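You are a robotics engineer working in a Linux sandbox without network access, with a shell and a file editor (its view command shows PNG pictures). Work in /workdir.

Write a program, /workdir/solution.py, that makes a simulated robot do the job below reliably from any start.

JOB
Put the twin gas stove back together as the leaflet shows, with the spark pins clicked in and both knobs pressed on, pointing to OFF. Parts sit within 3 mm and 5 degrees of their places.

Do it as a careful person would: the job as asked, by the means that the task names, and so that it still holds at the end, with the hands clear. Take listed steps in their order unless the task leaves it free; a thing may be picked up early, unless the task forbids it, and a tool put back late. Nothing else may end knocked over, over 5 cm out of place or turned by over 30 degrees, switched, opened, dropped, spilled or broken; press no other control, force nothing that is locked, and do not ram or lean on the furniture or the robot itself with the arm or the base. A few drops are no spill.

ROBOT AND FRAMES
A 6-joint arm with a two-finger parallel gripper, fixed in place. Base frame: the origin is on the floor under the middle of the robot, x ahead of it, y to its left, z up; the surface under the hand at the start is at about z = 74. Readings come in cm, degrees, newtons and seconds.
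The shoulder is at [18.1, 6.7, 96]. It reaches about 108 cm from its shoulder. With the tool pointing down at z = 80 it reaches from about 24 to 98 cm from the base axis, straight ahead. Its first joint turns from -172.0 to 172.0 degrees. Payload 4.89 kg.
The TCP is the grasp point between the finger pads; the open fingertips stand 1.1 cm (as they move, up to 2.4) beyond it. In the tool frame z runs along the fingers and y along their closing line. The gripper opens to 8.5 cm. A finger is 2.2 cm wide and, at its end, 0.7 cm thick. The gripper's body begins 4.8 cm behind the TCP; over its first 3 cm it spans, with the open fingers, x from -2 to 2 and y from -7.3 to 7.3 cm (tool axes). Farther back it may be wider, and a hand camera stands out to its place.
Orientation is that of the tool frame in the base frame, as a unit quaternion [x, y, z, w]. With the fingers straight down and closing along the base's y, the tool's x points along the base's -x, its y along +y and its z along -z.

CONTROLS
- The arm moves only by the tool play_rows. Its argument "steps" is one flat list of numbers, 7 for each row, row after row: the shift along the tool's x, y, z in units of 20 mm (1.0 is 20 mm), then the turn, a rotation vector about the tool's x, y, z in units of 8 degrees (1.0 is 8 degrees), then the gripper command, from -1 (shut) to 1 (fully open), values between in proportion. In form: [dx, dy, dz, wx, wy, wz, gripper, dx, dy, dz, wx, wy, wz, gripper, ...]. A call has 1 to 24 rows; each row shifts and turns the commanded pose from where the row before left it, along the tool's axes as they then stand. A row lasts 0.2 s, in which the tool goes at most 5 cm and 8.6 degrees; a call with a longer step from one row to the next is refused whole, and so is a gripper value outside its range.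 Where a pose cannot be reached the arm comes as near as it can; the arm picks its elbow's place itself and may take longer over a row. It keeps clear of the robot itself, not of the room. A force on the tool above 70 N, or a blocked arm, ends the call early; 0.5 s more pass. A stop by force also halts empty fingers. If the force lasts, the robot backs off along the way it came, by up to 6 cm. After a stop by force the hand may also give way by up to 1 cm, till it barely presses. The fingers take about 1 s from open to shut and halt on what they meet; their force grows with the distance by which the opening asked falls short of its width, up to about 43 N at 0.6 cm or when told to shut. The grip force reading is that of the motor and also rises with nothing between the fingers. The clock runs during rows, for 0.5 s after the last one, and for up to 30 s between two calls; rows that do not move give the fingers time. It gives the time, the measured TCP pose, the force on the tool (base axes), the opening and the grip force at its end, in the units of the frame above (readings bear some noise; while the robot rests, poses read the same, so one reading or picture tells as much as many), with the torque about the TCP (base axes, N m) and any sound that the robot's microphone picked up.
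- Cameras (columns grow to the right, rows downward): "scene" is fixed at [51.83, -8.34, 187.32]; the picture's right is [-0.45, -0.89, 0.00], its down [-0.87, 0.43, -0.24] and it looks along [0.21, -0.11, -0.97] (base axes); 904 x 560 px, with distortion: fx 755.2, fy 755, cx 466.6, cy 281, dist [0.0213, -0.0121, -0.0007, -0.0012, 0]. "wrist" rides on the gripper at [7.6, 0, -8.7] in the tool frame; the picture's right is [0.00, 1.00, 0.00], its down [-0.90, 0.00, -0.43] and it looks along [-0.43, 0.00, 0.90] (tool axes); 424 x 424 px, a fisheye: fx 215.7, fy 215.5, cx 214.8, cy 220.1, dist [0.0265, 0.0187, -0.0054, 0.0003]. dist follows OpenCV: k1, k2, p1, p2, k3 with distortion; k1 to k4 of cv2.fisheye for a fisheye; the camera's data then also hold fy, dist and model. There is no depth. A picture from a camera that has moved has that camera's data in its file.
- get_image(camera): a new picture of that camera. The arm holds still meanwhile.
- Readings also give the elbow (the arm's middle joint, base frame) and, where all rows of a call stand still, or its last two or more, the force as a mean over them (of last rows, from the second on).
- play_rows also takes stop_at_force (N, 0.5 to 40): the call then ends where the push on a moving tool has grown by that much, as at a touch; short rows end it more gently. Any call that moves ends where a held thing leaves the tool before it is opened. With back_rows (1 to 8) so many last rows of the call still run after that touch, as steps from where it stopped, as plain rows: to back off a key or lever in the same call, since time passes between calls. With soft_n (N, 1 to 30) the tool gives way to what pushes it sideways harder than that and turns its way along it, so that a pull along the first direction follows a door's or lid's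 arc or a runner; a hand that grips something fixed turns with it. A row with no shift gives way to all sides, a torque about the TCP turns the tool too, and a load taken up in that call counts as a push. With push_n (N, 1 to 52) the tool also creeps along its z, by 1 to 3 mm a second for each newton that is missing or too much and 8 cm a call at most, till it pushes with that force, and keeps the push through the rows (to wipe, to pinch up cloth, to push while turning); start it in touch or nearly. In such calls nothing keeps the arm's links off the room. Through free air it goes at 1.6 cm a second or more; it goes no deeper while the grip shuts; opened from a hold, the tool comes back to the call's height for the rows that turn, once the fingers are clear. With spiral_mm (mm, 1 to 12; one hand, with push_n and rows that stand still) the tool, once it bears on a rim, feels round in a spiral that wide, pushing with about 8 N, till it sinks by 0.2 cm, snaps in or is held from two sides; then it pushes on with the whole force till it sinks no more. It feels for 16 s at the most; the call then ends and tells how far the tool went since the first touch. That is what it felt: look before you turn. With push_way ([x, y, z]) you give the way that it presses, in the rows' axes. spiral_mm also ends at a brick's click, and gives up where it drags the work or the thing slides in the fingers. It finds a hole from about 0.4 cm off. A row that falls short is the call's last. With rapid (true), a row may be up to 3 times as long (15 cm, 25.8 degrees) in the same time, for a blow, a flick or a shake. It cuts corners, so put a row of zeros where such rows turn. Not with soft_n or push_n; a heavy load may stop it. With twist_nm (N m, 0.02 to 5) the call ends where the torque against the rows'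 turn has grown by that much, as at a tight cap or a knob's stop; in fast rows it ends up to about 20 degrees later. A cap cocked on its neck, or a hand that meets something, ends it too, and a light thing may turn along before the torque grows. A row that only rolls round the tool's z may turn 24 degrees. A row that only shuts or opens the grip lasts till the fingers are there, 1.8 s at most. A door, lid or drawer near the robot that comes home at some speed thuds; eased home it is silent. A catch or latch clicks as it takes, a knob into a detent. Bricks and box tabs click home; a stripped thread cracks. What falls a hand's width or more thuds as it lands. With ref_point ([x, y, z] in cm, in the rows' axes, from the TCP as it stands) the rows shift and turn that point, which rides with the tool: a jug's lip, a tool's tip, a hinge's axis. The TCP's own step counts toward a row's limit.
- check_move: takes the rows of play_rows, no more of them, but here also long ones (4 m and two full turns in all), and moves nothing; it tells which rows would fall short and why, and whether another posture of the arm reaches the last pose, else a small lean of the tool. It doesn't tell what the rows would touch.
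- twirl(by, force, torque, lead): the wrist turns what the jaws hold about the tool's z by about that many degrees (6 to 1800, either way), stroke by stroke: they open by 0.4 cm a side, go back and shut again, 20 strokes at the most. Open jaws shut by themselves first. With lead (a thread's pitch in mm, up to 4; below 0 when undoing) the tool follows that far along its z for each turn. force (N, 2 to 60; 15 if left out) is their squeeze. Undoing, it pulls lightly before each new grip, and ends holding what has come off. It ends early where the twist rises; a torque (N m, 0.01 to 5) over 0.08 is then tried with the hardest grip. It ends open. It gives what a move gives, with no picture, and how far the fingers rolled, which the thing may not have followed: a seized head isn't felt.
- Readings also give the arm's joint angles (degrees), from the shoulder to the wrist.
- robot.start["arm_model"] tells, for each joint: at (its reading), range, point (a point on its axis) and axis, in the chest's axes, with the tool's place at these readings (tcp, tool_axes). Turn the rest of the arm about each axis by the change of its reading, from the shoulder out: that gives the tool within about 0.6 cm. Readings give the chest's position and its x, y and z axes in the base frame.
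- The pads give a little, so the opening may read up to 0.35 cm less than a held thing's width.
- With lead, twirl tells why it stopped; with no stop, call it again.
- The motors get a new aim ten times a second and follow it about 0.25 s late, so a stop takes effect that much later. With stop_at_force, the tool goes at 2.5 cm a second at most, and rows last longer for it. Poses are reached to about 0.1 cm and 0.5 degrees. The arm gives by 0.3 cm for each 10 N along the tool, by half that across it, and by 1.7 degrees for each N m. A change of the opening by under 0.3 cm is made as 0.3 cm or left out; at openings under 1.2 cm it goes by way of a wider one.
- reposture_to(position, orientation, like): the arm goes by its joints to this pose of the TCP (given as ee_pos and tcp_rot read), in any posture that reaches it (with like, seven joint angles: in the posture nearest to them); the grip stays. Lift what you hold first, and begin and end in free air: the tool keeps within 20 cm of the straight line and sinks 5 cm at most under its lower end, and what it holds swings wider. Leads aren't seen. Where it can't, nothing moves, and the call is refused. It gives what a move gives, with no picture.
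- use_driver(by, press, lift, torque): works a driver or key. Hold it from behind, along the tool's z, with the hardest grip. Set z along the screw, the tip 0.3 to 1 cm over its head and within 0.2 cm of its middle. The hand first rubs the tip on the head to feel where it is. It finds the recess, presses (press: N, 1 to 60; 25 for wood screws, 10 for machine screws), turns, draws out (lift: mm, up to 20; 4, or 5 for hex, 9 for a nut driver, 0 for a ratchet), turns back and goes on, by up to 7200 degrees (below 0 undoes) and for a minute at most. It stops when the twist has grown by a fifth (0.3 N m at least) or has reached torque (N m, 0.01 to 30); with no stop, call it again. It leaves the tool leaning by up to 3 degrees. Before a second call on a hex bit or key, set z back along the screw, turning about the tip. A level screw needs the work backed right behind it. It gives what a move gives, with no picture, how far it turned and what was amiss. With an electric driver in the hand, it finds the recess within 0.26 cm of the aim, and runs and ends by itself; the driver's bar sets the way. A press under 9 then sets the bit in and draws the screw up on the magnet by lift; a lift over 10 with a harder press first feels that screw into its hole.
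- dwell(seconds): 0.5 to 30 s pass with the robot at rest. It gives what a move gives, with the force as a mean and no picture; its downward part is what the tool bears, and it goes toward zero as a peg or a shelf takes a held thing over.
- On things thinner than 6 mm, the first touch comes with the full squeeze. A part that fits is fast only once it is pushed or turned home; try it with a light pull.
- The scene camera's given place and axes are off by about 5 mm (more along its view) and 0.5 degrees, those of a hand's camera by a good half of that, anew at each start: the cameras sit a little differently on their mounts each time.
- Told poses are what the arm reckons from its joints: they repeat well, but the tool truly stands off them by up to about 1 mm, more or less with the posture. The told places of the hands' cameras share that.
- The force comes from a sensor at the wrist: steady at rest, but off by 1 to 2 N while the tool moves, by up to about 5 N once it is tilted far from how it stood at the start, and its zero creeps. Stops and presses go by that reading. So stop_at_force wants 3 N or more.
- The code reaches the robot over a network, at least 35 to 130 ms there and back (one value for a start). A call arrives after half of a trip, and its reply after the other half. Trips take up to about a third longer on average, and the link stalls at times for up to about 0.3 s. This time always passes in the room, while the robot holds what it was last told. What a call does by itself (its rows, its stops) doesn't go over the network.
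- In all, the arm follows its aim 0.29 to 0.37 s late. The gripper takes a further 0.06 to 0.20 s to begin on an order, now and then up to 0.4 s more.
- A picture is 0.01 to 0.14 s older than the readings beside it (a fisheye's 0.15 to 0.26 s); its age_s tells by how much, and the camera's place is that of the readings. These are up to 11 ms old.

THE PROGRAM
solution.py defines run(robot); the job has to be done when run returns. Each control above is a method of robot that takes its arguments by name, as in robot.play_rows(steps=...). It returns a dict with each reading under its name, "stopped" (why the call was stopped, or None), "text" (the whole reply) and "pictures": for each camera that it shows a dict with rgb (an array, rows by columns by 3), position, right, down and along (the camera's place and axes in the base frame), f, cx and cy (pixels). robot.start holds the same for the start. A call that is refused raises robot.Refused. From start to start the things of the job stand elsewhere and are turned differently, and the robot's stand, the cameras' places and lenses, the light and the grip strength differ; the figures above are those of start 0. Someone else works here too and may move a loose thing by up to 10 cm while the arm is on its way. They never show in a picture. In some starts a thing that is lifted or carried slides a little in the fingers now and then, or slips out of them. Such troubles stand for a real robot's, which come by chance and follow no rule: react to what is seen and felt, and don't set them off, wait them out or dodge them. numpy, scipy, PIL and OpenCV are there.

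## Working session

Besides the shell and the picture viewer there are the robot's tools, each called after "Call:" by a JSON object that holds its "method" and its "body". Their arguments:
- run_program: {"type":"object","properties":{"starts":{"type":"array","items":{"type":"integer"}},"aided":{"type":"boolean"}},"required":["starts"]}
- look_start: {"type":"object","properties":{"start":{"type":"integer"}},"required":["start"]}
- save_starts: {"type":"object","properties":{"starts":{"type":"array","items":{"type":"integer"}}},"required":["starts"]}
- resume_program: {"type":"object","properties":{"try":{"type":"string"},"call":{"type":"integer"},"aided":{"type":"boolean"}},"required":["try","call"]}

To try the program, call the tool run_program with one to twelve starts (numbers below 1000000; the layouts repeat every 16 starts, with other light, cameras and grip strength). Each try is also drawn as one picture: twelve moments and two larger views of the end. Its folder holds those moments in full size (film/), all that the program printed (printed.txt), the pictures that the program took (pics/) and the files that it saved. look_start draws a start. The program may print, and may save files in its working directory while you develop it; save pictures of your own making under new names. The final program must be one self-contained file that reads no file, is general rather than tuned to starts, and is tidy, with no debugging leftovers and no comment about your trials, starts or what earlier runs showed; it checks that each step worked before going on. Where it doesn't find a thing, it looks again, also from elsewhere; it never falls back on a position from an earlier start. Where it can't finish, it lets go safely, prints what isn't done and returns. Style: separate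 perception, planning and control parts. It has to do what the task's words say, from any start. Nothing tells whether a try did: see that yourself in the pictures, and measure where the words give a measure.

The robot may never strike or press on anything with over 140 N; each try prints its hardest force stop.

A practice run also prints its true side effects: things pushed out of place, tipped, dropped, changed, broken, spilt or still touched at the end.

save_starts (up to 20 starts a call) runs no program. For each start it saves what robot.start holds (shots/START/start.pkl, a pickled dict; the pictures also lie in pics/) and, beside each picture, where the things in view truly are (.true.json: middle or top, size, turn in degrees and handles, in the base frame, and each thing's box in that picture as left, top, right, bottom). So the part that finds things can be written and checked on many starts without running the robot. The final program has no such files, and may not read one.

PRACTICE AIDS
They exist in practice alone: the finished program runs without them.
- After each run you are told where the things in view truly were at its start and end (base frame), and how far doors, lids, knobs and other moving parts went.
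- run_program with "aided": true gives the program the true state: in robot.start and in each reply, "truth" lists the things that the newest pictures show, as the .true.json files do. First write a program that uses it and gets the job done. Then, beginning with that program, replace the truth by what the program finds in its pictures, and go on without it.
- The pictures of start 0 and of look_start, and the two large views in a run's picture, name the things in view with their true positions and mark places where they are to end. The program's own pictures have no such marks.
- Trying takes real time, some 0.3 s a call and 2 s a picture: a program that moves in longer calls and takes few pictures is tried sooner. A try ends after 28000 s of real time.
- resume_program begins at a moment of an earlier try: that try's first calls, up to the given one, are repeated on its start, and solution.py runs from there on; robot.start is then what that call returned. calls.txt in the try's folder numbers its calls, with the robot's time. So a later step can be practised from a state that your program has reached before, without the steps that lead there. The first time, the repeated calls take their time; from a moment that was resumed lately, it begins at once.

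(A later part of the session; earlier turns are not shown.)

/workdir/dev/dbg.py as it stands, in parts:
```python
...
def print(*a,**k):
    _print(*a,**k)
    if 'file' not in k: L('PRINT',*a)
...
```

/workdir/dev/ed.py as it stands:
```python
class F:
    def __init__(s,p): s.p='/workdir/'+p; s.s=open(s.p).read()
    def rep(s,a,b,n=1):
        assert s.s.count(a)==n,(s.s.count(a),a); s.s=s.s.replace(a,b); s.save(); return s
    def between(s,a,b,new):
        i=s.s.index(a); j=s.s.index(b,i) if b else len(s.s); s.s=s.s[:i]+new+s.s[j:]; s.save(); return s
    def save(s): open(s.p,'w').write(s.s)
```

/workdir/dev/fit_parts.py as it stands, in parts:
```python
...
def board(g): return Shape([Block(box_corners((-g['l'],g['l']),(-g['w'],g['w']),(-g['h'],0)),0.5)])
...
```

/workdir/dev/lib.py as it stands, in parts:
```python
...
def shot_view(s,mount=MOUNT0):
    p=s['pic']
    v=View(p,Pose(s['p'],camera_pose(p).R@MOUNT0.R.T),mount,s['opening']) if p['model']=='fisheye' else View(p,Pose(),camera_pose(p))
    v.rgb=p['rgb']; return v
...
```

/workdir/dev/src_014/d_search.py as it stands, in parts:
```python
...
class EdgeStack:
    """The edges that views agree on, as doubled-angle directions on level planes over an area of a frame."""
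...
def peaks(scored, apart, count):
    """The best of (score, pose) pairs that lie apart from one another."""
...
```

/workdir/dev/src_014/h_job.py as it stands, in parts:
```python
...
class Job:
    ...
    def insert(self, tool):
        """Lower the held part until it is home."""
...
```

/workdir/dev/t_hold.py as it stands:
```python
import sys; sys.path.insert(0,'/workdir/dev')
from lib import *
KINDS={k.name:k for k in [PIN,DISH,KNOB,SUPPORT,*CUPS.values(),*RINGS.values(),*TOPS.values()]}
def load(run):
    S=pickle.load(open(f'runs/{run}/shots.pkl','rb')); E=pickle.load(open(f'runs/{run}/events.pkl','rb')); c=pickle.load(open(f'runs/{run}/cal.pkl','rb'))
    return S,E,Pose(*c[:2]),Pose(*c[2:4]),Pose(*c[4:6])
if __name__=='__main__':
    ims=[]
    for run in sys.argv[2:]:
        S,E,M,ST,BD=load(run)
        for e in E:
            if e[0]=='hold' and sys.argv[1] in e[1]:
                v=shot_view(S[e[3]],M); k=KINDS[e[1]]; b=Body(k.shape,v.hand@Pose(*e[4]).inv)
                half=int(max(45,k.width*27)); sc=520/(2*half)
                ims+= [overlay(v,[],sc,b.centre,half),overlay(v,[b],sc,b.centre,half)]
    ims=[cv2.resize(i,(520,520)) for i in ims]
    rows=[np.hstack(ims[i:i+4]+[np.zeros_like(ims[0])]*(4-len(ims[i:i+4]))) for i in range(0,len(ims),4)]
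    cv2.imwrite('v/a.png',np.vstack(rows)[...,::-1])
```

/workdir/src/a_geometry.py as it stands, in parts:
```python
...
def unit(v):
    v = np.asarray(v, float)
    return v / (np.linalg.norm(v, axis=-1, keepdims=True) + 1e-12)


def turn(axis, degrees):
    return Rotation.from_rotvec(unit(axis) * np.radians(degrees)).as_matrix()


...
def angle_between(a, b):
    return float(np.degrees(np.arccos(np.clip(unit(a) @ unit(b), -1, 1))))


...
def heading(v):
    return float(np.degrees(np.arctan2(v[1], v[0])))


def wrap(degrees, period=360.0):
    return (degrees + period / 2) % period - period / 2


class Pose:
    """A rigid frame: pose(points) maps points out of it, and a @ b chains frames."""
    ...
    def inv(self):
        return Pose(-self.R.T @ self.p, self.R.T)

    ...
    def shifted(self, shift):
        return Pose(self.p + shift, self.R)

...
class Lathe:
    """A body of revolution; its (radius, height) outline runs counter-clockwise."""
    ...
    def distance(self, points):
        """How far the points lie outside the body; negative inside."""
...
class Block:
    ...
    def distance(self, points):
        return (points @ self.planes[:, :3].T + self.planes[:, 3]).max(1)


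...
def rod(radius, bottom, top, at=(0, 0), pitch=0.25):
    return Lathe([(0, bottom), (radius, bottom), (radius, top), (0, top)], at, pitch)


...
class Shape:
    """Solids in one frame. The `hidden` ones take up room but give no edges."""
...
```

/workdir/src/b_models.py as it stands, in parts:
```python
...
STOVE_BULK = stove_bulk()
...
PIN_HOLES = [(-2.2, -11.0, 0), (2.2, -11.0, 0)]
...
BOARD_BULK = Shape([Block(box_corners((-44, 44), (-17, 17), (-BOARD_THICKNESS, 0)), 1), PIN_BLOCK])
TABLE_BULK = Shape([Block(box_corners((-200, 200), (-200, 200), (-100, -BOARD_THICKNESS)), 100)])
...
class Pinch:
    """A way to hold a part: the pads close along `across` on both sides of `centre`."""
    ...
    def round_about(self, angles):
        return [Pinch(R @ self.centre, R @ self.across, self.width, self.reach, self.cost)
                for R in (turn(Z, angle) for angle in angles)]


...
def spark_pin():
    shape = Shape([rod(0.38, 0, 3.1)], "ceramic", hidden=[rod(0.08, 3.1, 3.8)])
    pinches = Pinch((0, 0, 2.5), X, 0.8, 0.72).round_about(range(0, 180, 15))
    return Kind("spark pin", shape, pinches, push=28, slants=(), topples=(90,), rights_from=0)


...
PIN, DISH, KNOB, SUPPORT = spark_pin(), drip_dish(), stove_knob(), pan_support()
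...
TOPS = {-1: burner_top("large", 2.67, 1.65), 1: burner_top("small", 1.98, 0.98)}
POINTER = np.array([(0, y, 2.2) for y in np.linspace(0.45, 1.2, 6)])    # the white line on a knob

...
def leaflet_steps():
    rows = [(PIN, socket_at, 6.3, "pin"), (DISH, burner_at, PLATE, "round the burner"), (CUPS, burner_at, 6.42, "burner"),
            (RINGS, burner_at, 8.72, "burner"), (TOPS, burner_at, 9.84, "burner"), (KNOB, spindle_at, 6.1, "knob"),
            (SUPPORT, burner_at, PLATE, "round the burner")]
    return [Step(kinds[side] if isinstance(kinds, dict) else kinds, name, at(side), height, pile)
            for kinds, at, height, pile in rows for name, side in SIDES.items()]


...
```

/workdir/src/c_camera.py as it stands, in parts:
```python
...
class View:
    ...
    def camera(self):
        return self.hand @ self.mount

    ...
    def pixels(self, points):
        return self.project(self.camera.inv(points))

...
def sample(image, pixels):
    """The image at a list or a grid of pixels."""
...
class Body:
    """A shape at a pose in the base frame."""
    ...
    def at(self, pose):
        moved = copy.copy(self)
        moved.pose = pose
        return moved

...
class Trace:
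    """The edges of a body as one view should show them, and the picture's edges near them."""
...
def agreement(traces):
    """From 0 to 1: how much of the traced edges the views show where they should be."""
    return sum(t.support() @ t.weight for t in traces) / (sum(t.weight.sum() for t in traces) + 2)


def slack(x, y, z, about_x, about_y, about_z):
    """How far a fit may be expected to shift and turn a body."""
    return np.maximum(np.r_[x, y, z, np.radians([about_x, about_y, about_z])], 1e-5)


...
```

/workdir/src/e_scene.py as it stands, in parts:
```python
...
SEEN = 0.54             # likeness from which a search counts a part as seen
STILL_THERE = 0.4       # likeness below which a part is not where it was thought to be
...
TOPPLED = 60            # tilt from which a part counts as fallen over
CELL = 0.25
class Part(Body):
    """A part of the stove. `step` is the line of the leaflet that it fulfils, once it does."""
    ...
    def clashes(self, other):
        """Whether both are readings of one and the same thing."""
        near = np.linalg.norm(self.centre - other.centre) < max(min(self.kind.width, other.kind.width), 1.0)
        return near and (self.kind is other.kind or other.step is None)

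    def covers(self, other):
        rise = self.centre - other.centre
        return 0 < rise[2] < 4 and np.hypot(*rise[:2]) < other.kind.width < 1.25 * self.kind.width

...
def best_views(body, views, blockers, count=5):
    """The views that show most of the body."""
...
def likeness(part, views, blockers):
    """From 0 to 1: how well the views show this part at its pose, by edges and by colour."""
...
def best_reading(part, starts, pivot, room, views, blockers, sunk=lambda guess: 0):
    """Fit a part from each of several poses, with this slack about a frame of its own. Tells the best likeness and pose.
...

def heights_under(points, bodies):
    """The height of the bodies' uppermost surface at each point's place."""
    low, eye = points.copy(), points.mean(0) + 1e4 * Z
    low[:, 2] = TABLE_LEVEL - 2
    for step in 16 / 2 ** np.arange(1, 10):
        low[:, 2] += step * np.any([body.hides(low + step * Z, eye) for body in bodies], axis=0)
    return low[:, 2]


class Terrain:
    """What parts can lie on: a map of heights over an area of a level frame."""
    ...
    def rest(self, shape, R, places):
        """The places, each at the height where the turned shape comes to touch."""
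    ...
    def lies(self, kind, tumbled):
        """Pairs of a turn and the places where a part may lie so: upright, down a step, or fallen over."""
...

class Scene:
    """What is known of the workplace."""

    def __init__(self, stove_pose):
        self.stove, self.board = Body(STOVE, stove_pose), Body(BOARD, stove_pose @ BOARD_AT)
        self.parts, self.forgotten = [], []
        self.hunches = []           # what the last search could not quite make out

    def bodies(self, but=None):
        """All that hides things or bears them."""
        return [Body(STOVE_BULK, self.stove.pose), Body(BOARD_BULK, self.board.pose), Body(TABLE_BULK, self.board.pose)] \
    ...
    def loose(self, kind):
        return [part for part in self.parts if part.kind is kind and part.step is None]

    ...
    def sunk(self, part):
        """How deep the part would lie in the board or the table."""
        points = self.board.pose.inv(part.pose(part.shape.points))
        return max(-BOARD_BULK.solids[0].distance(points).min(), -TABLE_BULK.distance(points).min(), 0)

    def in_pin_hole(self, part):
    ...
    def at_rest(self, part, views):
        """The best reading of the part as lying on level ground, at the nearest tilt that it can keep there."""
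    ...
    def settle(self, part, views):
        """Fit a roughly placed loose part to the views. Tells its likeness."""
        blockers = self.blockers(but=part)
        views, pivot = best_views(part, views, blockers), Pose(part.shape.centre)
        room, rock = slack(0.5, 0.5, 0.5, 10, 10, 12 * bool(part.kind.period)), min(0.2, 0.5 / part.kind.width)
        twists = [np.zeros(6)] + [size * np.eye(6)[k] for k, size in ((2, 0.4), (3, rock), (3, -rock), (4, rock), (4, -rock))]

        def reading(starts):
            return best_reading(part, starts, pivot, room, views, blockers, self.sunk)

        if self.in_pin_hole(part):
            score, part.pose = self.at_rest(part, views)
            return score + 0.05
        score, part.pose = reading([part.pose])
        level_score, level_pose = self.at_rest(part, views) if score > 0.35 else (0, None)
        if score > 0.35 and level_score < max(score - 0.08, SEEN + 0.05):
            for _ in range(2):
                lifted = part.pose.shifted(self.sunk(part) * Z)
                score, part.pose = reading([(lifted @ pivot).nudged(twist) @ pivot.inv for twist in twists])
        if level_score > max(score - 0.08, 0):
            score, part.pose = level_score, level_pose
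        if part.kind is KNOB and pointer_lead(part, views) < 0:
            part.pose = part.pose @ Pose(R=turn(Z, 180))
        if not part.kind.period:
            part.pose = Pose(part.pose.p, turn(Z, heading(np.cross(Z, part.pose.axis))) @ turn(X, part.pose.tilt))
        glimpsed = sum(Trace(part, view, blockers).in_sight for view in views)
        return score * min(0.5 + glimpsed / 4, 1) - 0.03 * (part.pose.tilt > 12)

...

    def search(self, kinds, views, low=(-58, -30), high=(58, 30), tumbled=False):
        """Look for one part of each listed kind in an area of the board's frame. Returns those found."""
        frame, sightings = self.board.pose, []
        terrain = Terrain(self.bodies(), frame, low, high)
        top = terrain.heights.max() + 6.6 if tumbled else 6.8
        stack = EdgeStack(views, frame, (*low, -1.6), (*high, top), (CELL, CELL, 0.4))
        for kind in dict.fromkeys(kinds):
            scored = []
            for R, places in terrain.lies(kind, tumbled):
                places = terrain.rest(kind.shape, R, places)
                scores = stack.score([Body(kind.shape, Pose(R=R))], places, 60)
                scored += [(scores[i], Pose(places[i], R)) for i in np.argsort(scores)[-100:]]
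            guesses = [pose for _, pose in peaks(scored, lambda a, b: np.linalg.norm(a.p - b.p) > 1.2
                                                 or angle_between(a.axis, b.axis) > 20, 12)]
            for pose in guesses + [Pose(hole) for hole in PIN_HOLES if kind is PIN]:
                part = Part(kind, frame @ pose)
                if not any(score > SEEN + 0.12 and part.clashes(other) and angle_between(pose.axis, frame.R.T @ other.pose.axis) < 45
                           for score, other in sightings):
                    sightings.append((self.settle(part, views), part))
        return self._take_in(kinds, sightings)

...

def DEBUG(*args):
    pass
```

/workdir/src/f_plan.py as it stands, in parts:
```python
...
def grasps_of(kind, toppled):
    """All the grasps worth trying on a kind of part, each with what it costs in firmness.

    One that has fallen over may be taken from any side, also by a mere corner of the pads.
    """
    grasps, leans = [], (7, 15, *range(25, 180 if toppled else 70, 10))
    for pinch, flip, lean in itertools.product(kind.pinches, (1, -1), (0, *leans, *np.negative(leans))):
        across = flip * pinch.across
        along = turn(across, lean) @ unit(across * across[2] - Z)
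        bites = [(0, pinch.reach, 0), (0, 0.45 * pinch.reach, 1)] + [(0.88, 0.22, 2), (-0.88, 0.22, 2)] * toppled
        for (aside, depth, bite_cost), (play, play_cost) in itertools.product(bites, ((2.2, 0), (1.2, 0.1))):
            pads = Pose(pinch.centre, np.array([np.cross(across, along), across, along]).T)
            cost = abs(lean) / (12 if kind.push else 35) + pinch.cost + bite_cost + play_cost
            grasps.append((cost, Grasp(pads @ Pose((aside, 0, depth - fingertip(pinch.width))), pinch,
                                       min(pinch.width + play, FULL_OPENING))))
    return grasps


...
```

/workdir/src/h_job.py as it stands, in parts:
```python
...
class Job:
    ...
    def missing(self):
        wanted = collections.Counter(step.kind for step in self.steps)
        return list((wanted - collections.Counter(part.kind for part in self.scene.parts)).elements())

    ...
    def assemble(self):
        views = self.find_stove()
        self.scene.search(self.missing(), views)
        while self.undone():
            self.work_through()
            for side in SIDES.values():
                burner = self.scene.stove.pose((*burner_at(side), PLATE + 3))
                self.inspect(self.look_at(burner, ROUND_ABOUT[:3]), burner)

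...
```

View /workdir/v/a.png

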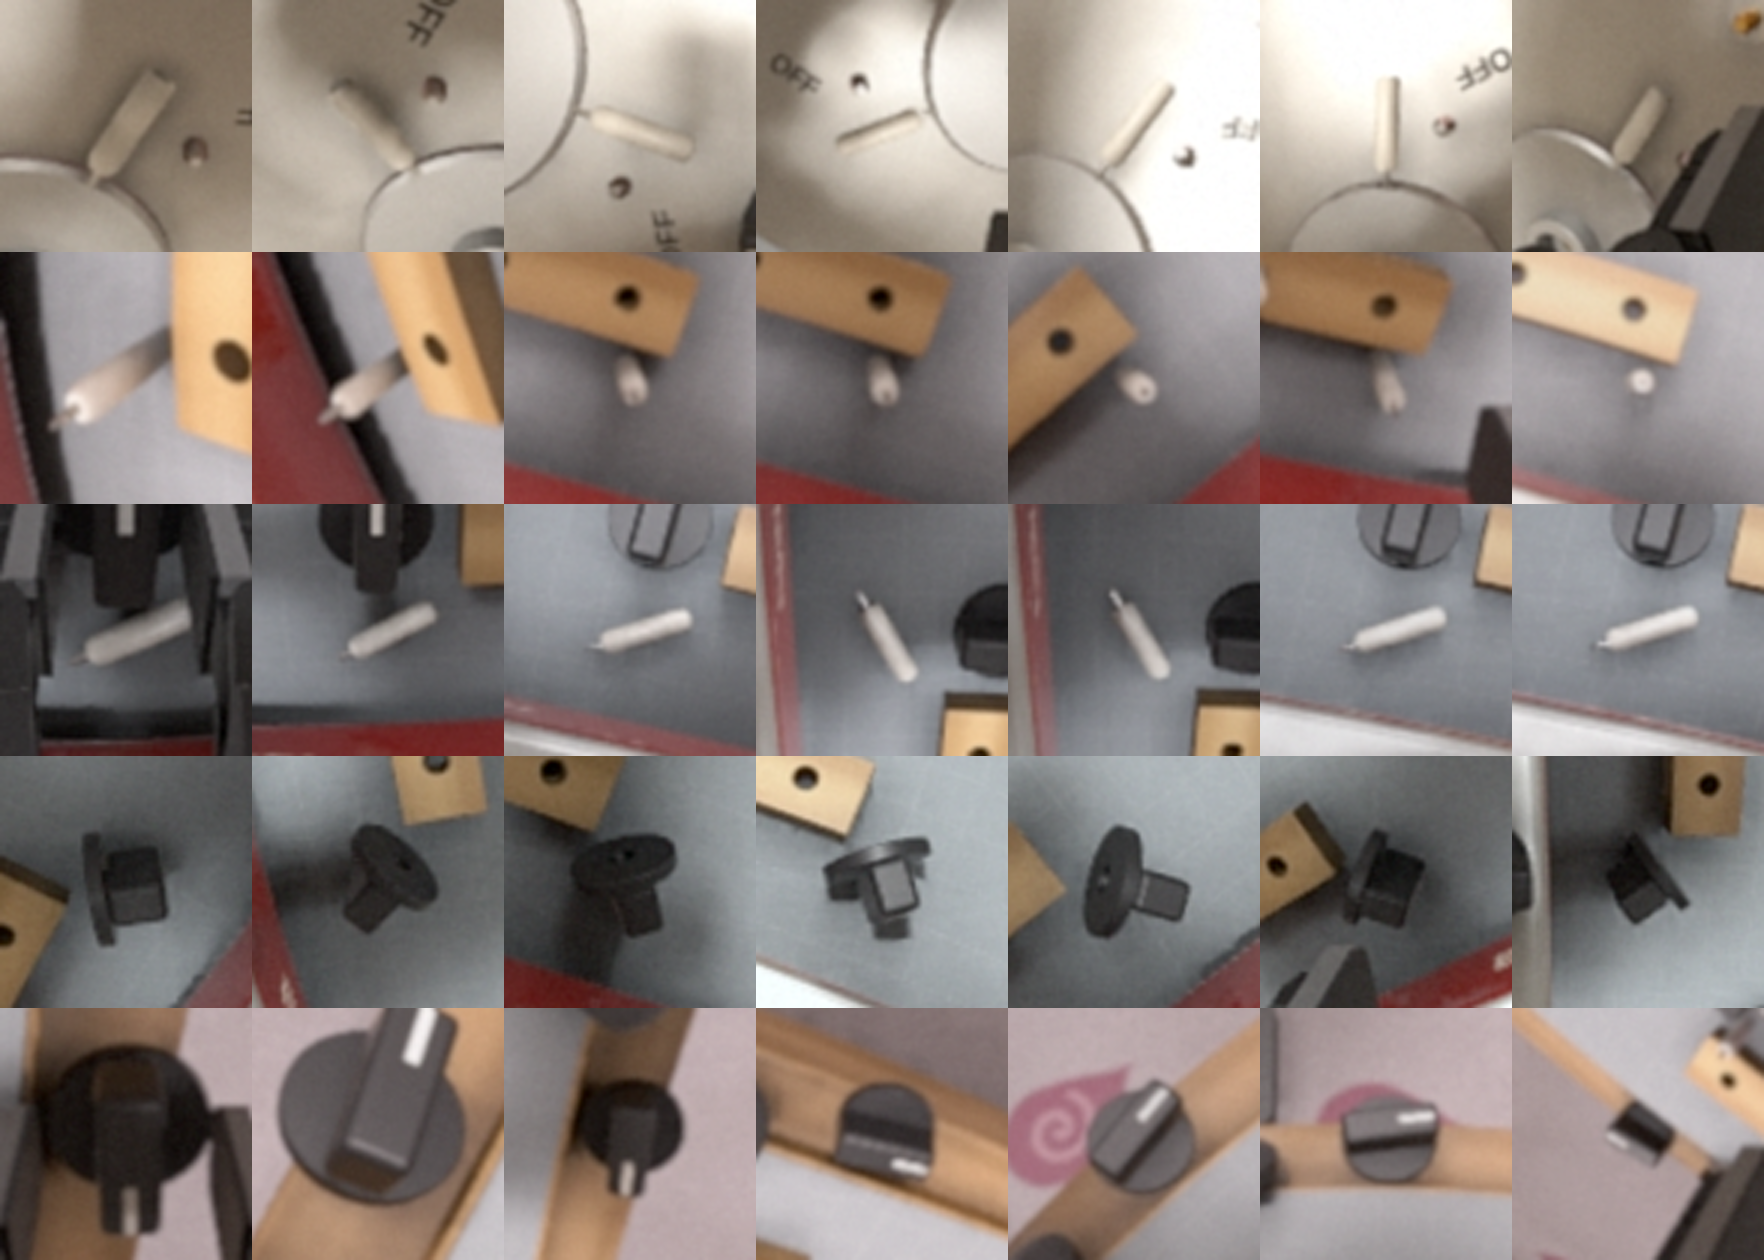

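```bash
cd /workdir; python - <<'E'
import sys; sys.path.insert(0,'dev')
from ed import F
e=F('src/e_scene.py')
e.between('''    def search(self, kinds, views''','''def DEBUG''','''    def survey(self, kinds, views):
        """The first search of the workplace. Later ones go by what has changed since."""
        self.search(kinds, views)
        self.first_views, self.first_parts = views, [part.at(part.pose) for part in self.parts]
        self.accounted_for = {kind for kind in kinds if len(self.loose(kind)) == kinds.count(kind)}

    def novelty(self, part):
        """What a sighting gains, or loses, by how little the first survey showed of it."""
        if part.kind not in self.accounted_for or any(part.lies_like(old, 1.0) for old in self.first_parts):
            return 0
        blockers = [self.stove, self.board]
        return min(0.3 - agreement([Trace(part, view, blockers) for view in best_views(part, self.first_views, blockers)]), 0.1)

    def search(self, kinds, views, low=(-58, -30), high=(58, 30), tumbled=False):
        """Look for one part of each listed kind in an area of the board's frame. Returns those found."""
        frame, sightings = self.board.pose, []
        terrain = Terrain(self.bodies(), frame, low, high)
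        extent = frame, (*low, -1.6), (*high, terrain.heights.max() + 6.6 if tumbled else 6.8), (CELL, CELL, 0.4)
        stack, stack_before = EdgeStack(views, *extent), self.first_views and EdgeStack(self.first_views, *extent)
        for kind in dict.fromkeys(kinds):
            guesses = terrain.guesses(kind, tumbled, stack, kind in self.accounted_for and stack_before)
            guesses += [Pose(hole) for hole in PIN_HOLES if kind is PIN]
            guesses += [frame.inv @ old.pose for old in self.forgotten if old.kind is kind][-3:]
            for part in (Part(kind, frame @ pose) for pose in guesses):
                if not any(score > SEEN + 0.12 and part.clashes(other) and angle_between(part.pose.axis, other.pose.axis) < 45
                           for score, other in sightings):
                    sightings.append((self.settle(part, views) + self.novelty(part), part))
        return self._take_in(kinds, sightings)

    def _take_in(self, kinds, sightings):
        """Keep the best of the (likeness, part) sightings. A place counts for less each time that it has come to nothing."""
        wanted, found, rated, self.hunches = list(kinds), [], [], []
        for score, part in sightings:
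            letdowns = sum(part.lies_like(old, 0.4) for old in self.forgotten)
            part.faint = letdowns > 0
            rated.append((score - 0.02 * max(letdowns - 1, 0), part))
        for score, part in sorted(rated, key=first, reverse=True):
            DEBUG("sight", part, score)
            if part.kind in wanted and not any(part.clashes(other) for other in self.parts + self.hunches):
                if score > SEEN:
                    wanted.remove(part.kind)
                    found.append(part)
                    self.parts.append(part)
                elif score > STILL_THERE:
                    self.hunches.append(part)
        return found


''')
e.rep('''        self.hunches = []           # what the last search could not quite make out
''','''        self.hunches = []           # what the last search could not quite make out
        self.first_views, self.first_parts, self.accounted_for = [], [], set()
''')
e.rep('''    def covers(self, other):''','''    def lies_like(self, other, within):
        return self.kind is other.kind and np.linalg.norm(self.centre - other.centre) < within

    def covers(self, other):''')
e.rep('''

class Scene:''','''
    def guesses(self, kind, tumbled, stack, stack_before):
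        """The poses at which a part best agrees with a stack of edges, but not with an earlier one if given."""
        scored = []
        for R, places in self.lies(kind, tumbled):
            places, bodies = self.rest(kind.shape, R, places), [Body(kind.shape, Pose(R=R))]
            scores = stack.score(bodies, places, 60)
            if stack_before:
                scores -= stack_before.score(bodies, places, 60).clip(0)
            scored += [(scores[i], Pose(places[i], R)) for i in np.argsort(scores)[-100:]]
        return [pose for _, pose in peaks(scored, lambda a, b: np.linalg.norm(a.p - b.p) > 1.2
                                          or angle_between(a.axis, b.axis) > 20, 12)]


class Scene:''')
F('src/h_job.py').rep('''        self.scene.search(self.missing(), views)
        while''','''        self.scene.survey(self.missing(), views)
        while''')
E
cat > dev/t_re.py <<'E'
import sys; sys.path.insert(0,'/workdir/dev')
from t_hold import *
import lib
SC=[]
def _dbg(tag,*a):
    if tag=='sight': SC.append((a[1],a[0]))
lib.DEBUG=_dbg
STEPS={s.name:s for s in leaflet_steps()}
def cases(run):
    S,E,M,ST,BD=load(run); ev=[e for e in E if e[0]=='search']; V0=[shot_view(s,M) for s in S[ev[0][2]-ev[0][3]:ev[0][2]]]
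    first_parts=[Part(KINDS[n],Pose(p,R)) for n,p,R,st in ev[1][5] if not st]
    for t in {(t['name'],tuple(t['centre'])) for s in S[:ev[0][2]] for t in s['truth']}:
        if t[0] in KINDS: k=KINDS[t[0]]; first_parts.append(Part(k,Pose(np.array(t[1])-k.shape.centre)))
    for e in ev[1:]:
        sc=Scene(ST); sc.board.pose=BD; sc.parts=[Part(KINDS[n],Pose(p,R),STEPS.get(st)) for n,p,R,st in e[5]]
        sc.first_views,sc.first_parts,sc.accounted_for=V0,first_parts,set(KINDS.values())
        T={}
        for s in S[max(e[2]-e[3]-0,0):e[2]]:
            for t in s['truth']:
                if t['name'] in e[1] and not any(np.linalg.norm(p.centre-t['centre'])<1 and p.kind.name==t['name'] for p in sc.parts): T[tuple(np.round(t['centre'],0))]=t
        yield e,sc,[shot_view(s,M) for s in S[e[2]-e[3]:e[2]]],list(T.values())
if __name__=='__main__':
  for run in sys.argv[1].split(','):
    seen=collections.Counter()
    for e,sc,V,T in cases(run):
        key=(tuple(e[1]),len(V)>6,len(T)); seen[key]+=1
        if seen[key]>int(sys.argv[2]): continue
        SC.clear(); t0=time.time(); F=sc.search([KINDS[n] for n in e[1]],V,*e[4][:2],tumbled=True); line=''
        for t in T:
            m=[(s,p) for s,p in SC if p.kind.name==t['name'] and np.linalg.norm(p.centre-t['centre'])<1.2]
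            c=sc.board.pose.inv(np.array(t['centre'])).round(0); line+=f" {t['name'][-4:]} {c} t{t['tilt']}: "
            if m: s,p=max(m,key=first); line+=f"{s:.2f} e{np.linalg.norm(p.centre-t['centre']):.2f} t{p.pose.tilt:.0f}"+(f" y{wrap(heading(p.pose.R[:,0])-t['yaw']):.0f}" if p.kind.period else '')+' |'
            else: line+='MISSED |'
        fl=[(s,p) for s,p in SC if not any(p.kind.name==t['name'] and np.linalg.norm(p.centre-t['centre'])<2 for t in T) and not any(p.clashes(o) for o in sc.parts if o not in F)]
        if fl: s,p=max(fl,key=first); line+=f' false {s:.2f} {p.kind.name[-4:]} {sc.board.pose.inv(p.centre).round(0)} t{p.pose.tilt:.0f}'
        print(run[-2:],e[2],len(V),(np.array(e[4][0])+21).round(0) if e[4] else 'all',f'{time.time()-t0:.0f}s',line,flush=True)
E
(python dev/t_re.py 018_start45,018_start48 3 > /tmp/s0.txt 2>&1 &  python dev/t_re.py 018_start49,018_start50 3 > /tmp/s1.txt 2>&1; wait); cat /tmp/s0.txt /tmp/s1.txt
```

```text
45 22 4 [-8.  5.] 7s   pin [-3. -9.  2.] t0: 0.70 e0.14 t0 | false 0.42  pin [-22.  -3.   5.] t8
45 36 12 all 30s   pin [-3. -9.  2.] t0: MISSED | false 0.43  pin [39. 26.  1.] t27
45 40 4 [  3. -10.] 7s   pin [-3. -9.  2.] t0: 0.66 e0.16 t0 | false 0.42  pin [18. -4.  7.] t5
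45 44 4 [ -0. -10.] 8s   pin [-3. -9.  2.] t0: 0.61 e0.15 t0 | false 0.42  pin [-3. -3.  7.] t10
45 69 12 all 29s   pin [-3. -9.  2.] t0: MISSED | false 0.47  pin [30. 14.  6.] t83
45 86 12 all 29s   pin [-3. -9.  2.] t0: 0.66 e0.14 t0 | false 0.43  pin [10. 11.  7.] t17
45 114 4 [ -4. -21.] 10s  knob [ -4. -19.  -0.] t0: 0.54 e0.11 t3 y-0 | false 0.25 knob [  5. -19.   0.] t96
45 130 12 all 50s  knob [ -4. -19.  -0.] t0: 0.60 e0.10 t0 y-1 | false 0.26 knob [32. 13.  7.] t131
45 136 4 [ -4. -19.] 12s  knob [ -3. -19.  -0.] t0: 0.46 e0.04 t0 y0 | false 0.29 knob [-21. -15.   2.] t169
45 148 12 all 54s  knob [ -3. -19.  -0.] t0: 0.69 e0.06 t0 y-0 | false 0.22 knob [-4. -1.  9.] t120
48 22 4 [ -2. -11.] 10s   pin [ -2. -11.   2.] t0: 0.69 e0.13 t0 |  pin [  2. -11.   2.] t0: 0.68 e0.10 t0 | false 0.47  pin [-0. -4.  5.] t88
48 30 4 [8. 5.] 12s   pin [ 7. -7.  0.] t90: 0.80 e0.11 t90 | false 0.58  pin [  1. -15.   2.] t17
48 34 4 [ 7. -7.] 10s   pin [ 7. -7.  0.] t90: 0.82 e0.77 t90 | false 0.39  pin [-1. -4.  5.] t91
48 38 4 [ 6. -8.] 10s   pin [ 7. -7.  0.] t90: 0.83 e0.09 t90 | false 0.39  pin [ 0. -4.  5.] t88
48 52 4 [  6. -11.] 12s  knob [  7. -11.   1.] t0: MISSED | false 0.34 knob [22. -4.  4.] t168
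48 62 4 [ -8. -16.] 13s  knob [ -8. -16.   1.] t0: MISSED | false 0.35 knob [-26. -15.   2.] t167
48 68 4 [ -8. -16.] 14s  knob [-15.  -8.   1.] t0: 0.76 e0.11 t0 y1 | false 0.35 knob [-26. -15.   2.] t169
49 22 4 [ -2. -11.] 11s   pin [ -2. -11.   2.] t0: 0.74 e0.08 t0 |  pin [  2. -11.   2.] t0: 0.73 e0.09 t0 | false 0.44  pin [-3. -4.  5.] t90
49 30 4 [10. 12.] 10s   pin [8. 3. 6.] t88: 0.65 e0.73 t90 | false 0.65  pin [20. 28.  1.] t87
49 42 12 all 30s   pin [8. 3. 6.] t88: 0.64 e0.69 t90 | false 0.55  pin [ 37. -22.  -1.] t90
49 46 4 [-32.  11.] 7s   pin [8. 3. 6.] t88: MISSED | false 0.40  pin [-21.  12.   6.] t87
49 50 4 [28. 12.] 6s   pin [8. 3. 6.] t88: MISSED | false 0.50  pin [21. 29. -1.] t90
49 66 12 all 29s   pin [8. 3. 6.] t88: 0.41 e0.71 t90 | false 0.55  pin [-36.  14.   1.] t85
49 87 12 all 28s   pin [8. 3. 6.] t88: 0.70 e0.75 t90 | false 0.49  pin [ 35. -29.   1.] t35
49 105 4 [  0. -15.] 11s  knob [ -7. -15.   1.] t0: 0.07 e0.31 t169 y-75 | knob [  0. -15.   1.] t0: MISSED | false 0.32 knob [ 17. -12.   2.] t134
49 115 4 [ -4. -11.] 12s  knob [ -6. -14.   1.] t0: 0.73 e0.12 t0 y-1 | false 0.25 knob [  9. -15.   4.] t129
50 22 4 [-11.  12.] 8s   pin [-10.  11.   8.] t0: 0.75 e0.20 t0 | false 0.53  pin [-20.  -1.   9.] t1
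50 30 4 [7. 2.] 10s   pin [ 3. -8.  2.] t0: MISSED | false 0.52  pin [ 14. -17.   0.] t90
50 34 4 [14. -9.] 9s   pin [ 3. -8.  2.] t0: 0.77 e0.07 t0 | false 0.50  pin [31.  3.  7.] t90
50 42 4 [-4. -6.] 15s  knob [-6. -8.  2.] t93: 0.63 e0.20 t96 y-176 | false 0.27 knob [-20. -11.   3.] t170
50 58 12 all 54s  knob [-6. -8.  2.] t93: 0.72 e0.12 t96 y1 | false 0.28 knob [38. 14.  7.] t90
50 62 4 [-7.  4.] 14s  knob [-6. -8.  2.] t93: 0.59 e0.14 t96 y-4 | false 0.34 knob [-22. -11.   2.] t154
50 74 12 all 52s  knob [-6. -8.  2.] t93: 0.82 e0.12 t96 y1 | false 0.25 knob [21.  4.  8.] t95
50 78 4 [5. 7.] 14s  knob [-6. -8.  2.] t93: 0.56 e0.15 t96 y-50 | false 0.32 knob [15. 17.  7.] t103
50 90 12 all 51s  knob [-6. -8.  2.] t93: 0.43 e0.94 t180 y106 | false 0.24 knob [-4. -1.  9.] t124
```

```bash
cd /workdir; cat > dev/t_v.py <<'E'
import sys; sys.path.insert(0,'/workdir/dev')
from t_re import *
def lead(p,V,B):
    out=[]
    for v in V:
        if Trace(p,v,B).in_sight<.8: continue
        side=unit(np.cross(p.pose.axis,v.camera.p-p.centre)); c=[]
        for zs in (np.linspace(3.3,3.65,4),np.linspace(-.2,-.55,4)):
            px=np.array([v.pixels(p.pose(np.outer(zs,Z))+x*side) for x in (-.35,-.28,-.07,0,.07,.28,.35)]); t=sample(v.tones,px)[...,0].mean(1)
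            l,r=t[:2].mean(),t[-2:].mean(); c.append(max(t[2:5].max()-max(l,r),min(l,r)-t[2:5].min(),0))
        out.append(c[0]-c[1])
    return np.array(out)
SH=Shape([Lathe([(0,0),(0.38,0),(0.38,2.95),(0.28,3.1),(0,3.1)]),rod(0.11,3.1,3.8)],'ceramic')
for run in ('018_start48','018_start49'):
    for e,sc,V,T in cases(run):
        for t in T:
            if t['name']=='spark pin' and t['tilt']>60:
                c=np.array(t['centre']); best=[]
                for yaw in range(0,360,20):
                    R=turn(Z,yaw)@turn(X,90); p=Part(PIN,Pose(c-R@[0,0,1.9],R)); B=sc.blockers(p); W=best_views(p,V,B)
                    s,P=best_reading(p,[p.pose],Pose(PIN.shape.centre),slack(.1,.1,.1,10,10,0),W,B); best.append((s,P))
                s,P=max(best,key=first); p.pose=P; 
                if s<.4: continue
                fl=P@Pose((0,0,3.1),turn(X,180)); q=p.at(P); q.shape=SH; room=slack(.1,.1,.1,2,2,0)
                sl=[likeness(p.at(P.shifted(k*3.3*P.axis)),W,B) for k in (-1,1)]
                print(run[-2:],e[2],len(V),f'{s:.2f} slide {np.array(sl)} with electrode {best_reading(q,[P],Pose(PIN.shape.centre),room,W,B)[0]:.2f} flipped {best_reading(q,[fl],Pose(PIN.shape.centre),room,W,B)[0]:.2f}',lead(p,W,B))
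E
python dev/t_v.py
```

```text
48 30 4 0.74 slide [0.22 0.11] with electrode 0.72 flipped 0.66 [ 0.    0.32  0.08 -0.04]
48 34 4 0.75 slide [0.16 0.07] with electrode 0.75 flipped 0.67 [0.03 0.59 0.07 0.01]
48 38 4 0.76 slide [0.15 0.07] with electrode 0.76 flipped 0.67 [ 0.38  0.05  0.01 -0.  ]
48 42 4 0.77 slide [0.15 0.07] with electrode 0.76 flipped 0.68 [0.41 0.01 0.05 0.04]
48 46 4 0.75 slide [0.17 0.08] with electrode 0.74 flipped 0.67 [ 0.57  0.04 -0.01  0.  ]
49 30 4 0.58 slide [0.06 0.1 ] with electrode 0.57 flipped 0.51 [ 0.27  0.13 -0.    0.  ]
49 42 12 0.61 slide [0.07 0.16] with electrode 0.61 flipped 0.53 [0.03 0.17 0.05 0.12 0.11]
49 50 4 0.62 slide [0.28 0.  ] with electrode 0.62 flipped 0.54 []
49 54 4 0.60 slide [0.25 0.17] with electrode 0.62 flipped 0.57 []
49 66 12 0.49 slide [0.08 0.13] with electrode 0.50 flipped 0.43 [ 0.    0.21  0.03 -0.01  0.01]
49 71 4 0.61 slide [0.22 0.07] with electrode 0.61 flipped 0.52 []
49 75 4 0.55 slide [0.35 0.25] with electrode 0.53 flipped 0.51 []
49 87 12 0.64 slide [0.08 0.11] with electrode 0.62 flipped 0.57 [0.24 0.16 0.1  0.1 ]
49 91 4 0.67 slide [0.1 0.2] with electrode 0.64 flipped 0.61 [-0.01 -0.06  0.19]
```

```bash
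cd /workdir; python - <<'E'
import sys; sys.path.insert(0,'dev')
from ed import F
b=F('src/b_models.py')
b.rep('''    shape = Shape([rod(0.38, 0, 3.1)], "ceramic", hidden=[rod(0.08, 3.1, 3.8)])
''','''    shape = Shape([rod(0.38, 0, 3.1), rod(0.11, 3.1, 3.8)], "ceramic")
''')
b.rep('''    pinches = Pinch((0, 0, 2.5), X, 0.8, 0.72).round_about(range(0, 180, 15))
''','''    pinches = Pinch((0, 0, 2.5), X, 0.8, 0.72).round_about(range(0, 180, 15)) + [Pinch((0, 0, 1.9), Z, 3.8, 0.3, 7)]
''')
b.rep('''POINTER = np.array''','''PIN_REVERSED = Pose((0, 0, 3.1), turn(X, 180))                          # its body in the same place, end for end
POINTER = np.array''')
e=F('src/e_scene.py')
e.rep('''        """How deep the part would lie in the board or the table."""
        points = self.board.pose.inv(part.pose(part.shape.points))
        return max(-BOARD_BULK.solids[0].distance(points).min(), -TABLE_BULK.distance(points).min(), 0)
''','''        """How deep the part would lie in the table, the board or the stove's body."""
        solids = (TABLE_BULK, self.board), (BOARD_BULK.solids[0], self.board), (STOVE_BULK.solids[0], self.stove)
        return max(0, *(-solid.distance((body.pose.inv @ part.pose)(part.shape.points)).min() for solid, body in solids))
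''')
e.rep('''        if not part.kind.period:
            part.pose = Pose(part.pose.p''','''        if part.kind is PIN and part.pose.tilt > TOPPLED and score > 0.35:
            score, part.pose = max((score, part.pose), self.at_rest(part.at(part.pose @ PIN_REVERSED), views), key=first)
            score -= mere_line(part, views, blockers)
        if not part.kind.period:
            part.pose = Pose(part.pose.p''')
e.rep('''def heights_under(''','''def mere_line(pin, views, blockers):
    """What speaks for a lying pin being only a stretch of some longer edge."""
    onwards = [pin.at(pin.pose.shifted(way * 3.5 * pin.pose.axis)) for way in (-1, 1)]
    return max(0, *(likeness(stretch, views, blockers) - 0.25 for stretch in onwards))


def heights_under(''')
e.rep('''        return min(0.3 - agreement([Trace(part, view, blockers) for view in best_views(part, self.first_views, blockers)]), 0.1)
''','''        traces = [Trace(part, view, blockers) for view in best_views(part, self.first_views, blockers)]
        return min(0.3 - agreement(traces), 0.1, 0.05 * (sum(trace.in_sight for trace in traces) - 2))
''')
e.rep('''        stack, stack_before = EdgeStack(views, *extent), self.first_views and EdgeStack(self.first_views, *extent)
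''','''        stack = EdgeStack(views, *extent)
''')
e.rep('''            guesses = terrain.guesses(kind, tumbled, stack, kind in self.accounted_for and stack_before)
''','''            easily_mistaken = kind is PIN and kind in self.accounted_for
            guesses = terrain.guesses(kind, tumbled, stack, easily_mistaken and EdgeStack(self.first_views, *extent))
''')
f=F('src/f_plan.py')
f.rep('''        along = turn(across, lean) @ unit(across * across[2] - Z)
''','''        endwise = abs(across[2]) > 0.9
        if endwise and not toppled:
            continue
        along = turn(across, lean) @ (-Y if endwise else unit(across * across[2] - Z))
''')
E
(python dev/t_re.py 018_start45,018_start48 3 > /tmp/s0.txt 2>&1 &  python dev/t_re.py 018_start49,018_start50 3 > /tmp/s1.txt 2>&1; wait); cat /tmp/s0.txt /tmp/s1.txt
```

```text
45 22 4 [-8.  5.] 9s   pin [-3. -9.  2.] t0: 0.64 e0.17 t13 | false 0.40  pin [-22.  -3.   5.] t9
45 36 12 all 29s   pin [-3. -9.  2.] t0: MISSED | false 0.38  pin [-29.  12.   6.] t100
45 40 4 [  3. -10.] 7s   pin [-3. -9.  2.] t0: 0.60 e0.16 t0 | false 0.41  pin [10. -5.  6.] t97
45 44 4 [ -0. -10.] 8s   pin [-3. -9.  2.] t0: 0.58 e0.15 t0 | false 0.41  pin [ 4. -5.  6.] t93
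45 69 12 all 29s   pin [-3. -9.  2.] t0: MISSED | false 0.41  pin [29. 28. -0.] t102
45 86 12 all 29s   pin [-3. -9.  2.] t0: 0.62 e0.14 t0 | false 0.44  pin [-10.  11.   9.] t40
45 114 4 [ -4. -21.] 5s  knob [ -4. -19.  -0.] t0: 0.54 e0.11 t3 y-1 | false 0.25 knob [  1. -18.   2.] t97
45 130 12 all 29s  knob [ -4. -19.  -0.] t0: 0.60 e0.09 t0 y-1 | false 0.21 knob [-24. -15.   3.] t0
45 136 4 [ -4. -19.] 5s  knob [ -3. -19.  -0.] t0: 0.46 e0.04 t0 y0 | false 0.32 knob [-22. -15.   2.] t172
45 148 12 all 26s  knob [ -3. -19.  -0.] t0: 0.69 e0.06 t0 y-0 |
48 22 4 [ -2. -11.] 7s   pin [ -2. -11.   2.] t0: 0.67 e0.13 t0 |  pin [  2. -11.   2.] t0: 0.64 e0.09 t0 | false 0.39  pin [  2. -18.   2.] t80
48 30 4 [8. 5.] 10s   pin [ 7. -7.  0.] t90: 0.77 e0.11 t90 | false 0.49  pin [ 5. -9.  0.] t90
48 34 4 [ 7. -7.] 9s   pin [ 7. -7.  0.] t90: 0.80 e0.09 t90 | false 0.41  pin [15. -5.  6.] t96
48 38 4 [ 6. -8.] 8s   pin [ 7. -7.  0.] t90: 0.82 e0.09 t90 | false 0.30  pin [ -2. -11.   3.] t6
48 52 4 [  6. -11.] 6s  knob [  7. -11.   1.] t0: 0.72 e0.08 t0 y1 | false 0.21 knob [ 1. -9.  3.] t89
48 62 4 [ -8. -16.] 6s  knob [ -8. -16.   1.] t0: 0.71 e0.09 t0 y-1 | false 0.33 knob [-26. -15.   2.] t177
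48 68 4 [ -8. -16.] 7s  knob [-15.  -8.   1.] t0: 0.76 e0.11 t0 y1 | false 0.33 knob [-26. -15.   2.] t179
49 22 4 [ -2. -11.] 7s   pin [ -2. -11.   2.] t0: 0.69 e0.08 t0 |  pin [  2. -11.   2.] t0: 0.69 e0.09 t0 | false 0.36  pin [-6. -5.  6.] t89
49 30 4 [10. 12.] 11s   pin [8. 3. 6.] t88: 0.64 e0.11 t90 | false 0.51  pin [20. 28.  1.] t84
49 42 12 all 30s   pin [8. 3. 6.] t88: 0.65 e0.07 t90 | false 0.45  pin [ 37. -22.  -0.] t78
49 46 4 [-32.  11.] 5s   pin [8. 3. 6.] t88: MISSED | false 0.34  pin [-21.  13.   6.] t102
49 50 4 [28. 12.] 7s   pin [8. 3. 6.] t88: MISSED | false 0.49  pin [ -2. -11.   2.] t0
49 66 12 all 30s   pin [8. 3. 6.] t88: 0.55 e0.14 t90 | false 0.54  pin [-35.  14.   0.] t90
49 87 12 all 29s   pin [8. 3. 6.] t88: 0.68 e0.09 t90 | false 0.36  pin [ 35. -29.   1.] t35
49 105 4 [  0. -15.] 5s  knob [ -7. -15.   1.] t0: 0.68 e0.14 t0 y-0 | knob [  0. -15.   1.] t0: 0.62 e0.10 t0 y0 | false 0.25 knob [-14. -14.   3.] t170
49 115 4 [ -4. -11.] 6s  knob [ -6. -14.   1.] t0: 0.73 e0.12 t0 y-1 | false 0.25 knob [  9. -15.   2.] t160
50 22 4 [-11.  12.] 7s   pin [-10.  11.   8.] t0: 0.72 e0.21 t0 | false 0.42  pin [-20.  -1.   8.] t0
50 30 4 [7. 2.] 8s   pin [ 3. -8.  2.] t0: MISSED | false 0.37  pin [-5. 11.  8.] t3
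50 34 4 [14. -9.] 9s   pin [ 3. -8.  2.] t0: 0.76 e0.07 t0 | false 0.48  pin [14. -5.  6.] t108
50 42 4 [-4. -6.] 6s  knob [-6. -8.  2.] t93: 0.63 e0.20 t96 y-176 | false 0.26 knob [ -1. -10.   3.] t94
50 58 12 all 26s  knob [-6. -8.  2.] t93: MISSED |
50 62 4 [-7.  4.] 7s  knob [-6. -8.  2.] t93: MISSED | false 0.39 knob [-23. -11.   3.] t138
50 74 12 all 28s  knob [-6. -8.  2.] t93: MISSED | false 0.23 knob [  0. -10.   3.] t101
50 78 4 [5. 7.] 6s  knob [-6. -8.  2.] t93: 0.56 e0.15 t96 y-50 | false 0.28 knob [15. 17.  8.] t92
50 90 12 all 26s  knob [-6. -8.  2.] t93: MISSED | false 0.26 knob [34.  6.  8.] t93
```

```bash
cd /workdir; ls; wc -l src/*.py dev/*.py; cat dev/build.sh
```

```text
dev
pics
runs
shots
solution.py
src
start0
v
   251 src/a_geometry.py
   193 src/b_models.py
   203 src/c_camera.py
    82 src/d_search.py
   360 src/e_scene.py
   235 src/f_plan.py
   102 src/g_control.py
   326 src/h_job.py
    35 dev/ba.py
    47 dev/base.py
    45 dev/base2.py
    28 dev/cam.py
   110 dev/dbg.py
    11 dev/e1.py
    30 dev/e2.py
    27 dev/e3.py
    20 dev/e4.py
    16 dev/e5.py
     7 dev/ed.py
    42 dev/fit_parts.py
    55 dev/fit_stove.py
    29 dev/lib.py
    12 dev/mont.py
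    27 dev/p1.py
    33 dev/p2.py
    39 dev/p3.py
     8 dev/parts0.py
    19 dev/s1.py
    24 dev/t_cal.py
    28 dev/t_checks.py
    13 dev/t_col.py
    15 dev/t_far.py
    15 dev/t_grasp.py
    11 dev/t_h2.py
    10 dev/t_hand.py
    18 dev/t_hold.py
    16 dev/t_ih.py
    27 dev/t_mask.py
    91 dev/t_model.py
    10 dev/t_over.py
    38 dev/t_parts.py
    19 dev/t_parts2.py
     9 dev/t_parts3.py
    17 dev/t_plan.py
    23 dev/t_pol.py
     5 dev/t_prof.py
    36 dev/t_re.py
    16 dev/t_reach.py
    20 dev/t_scene.py
    28 dev/t_seat.py
     9 dev/t_stove.py
     5 dev/t_truth.py
    26 dev/t_v.py
     7 dev/t_x.py
     8 dev/t_z.py
    14 dev/x1.py
  2950 total
#!/bin/bash
# usage: build.sh 'python config lines'
cd /workdir; cat src/*.py dev/dbg.py > solution.py; echo "$1" >> solution.py; (cd /tmp; python -c "import sys; sys.path.insert(0,'/workdir'); import solution")
```

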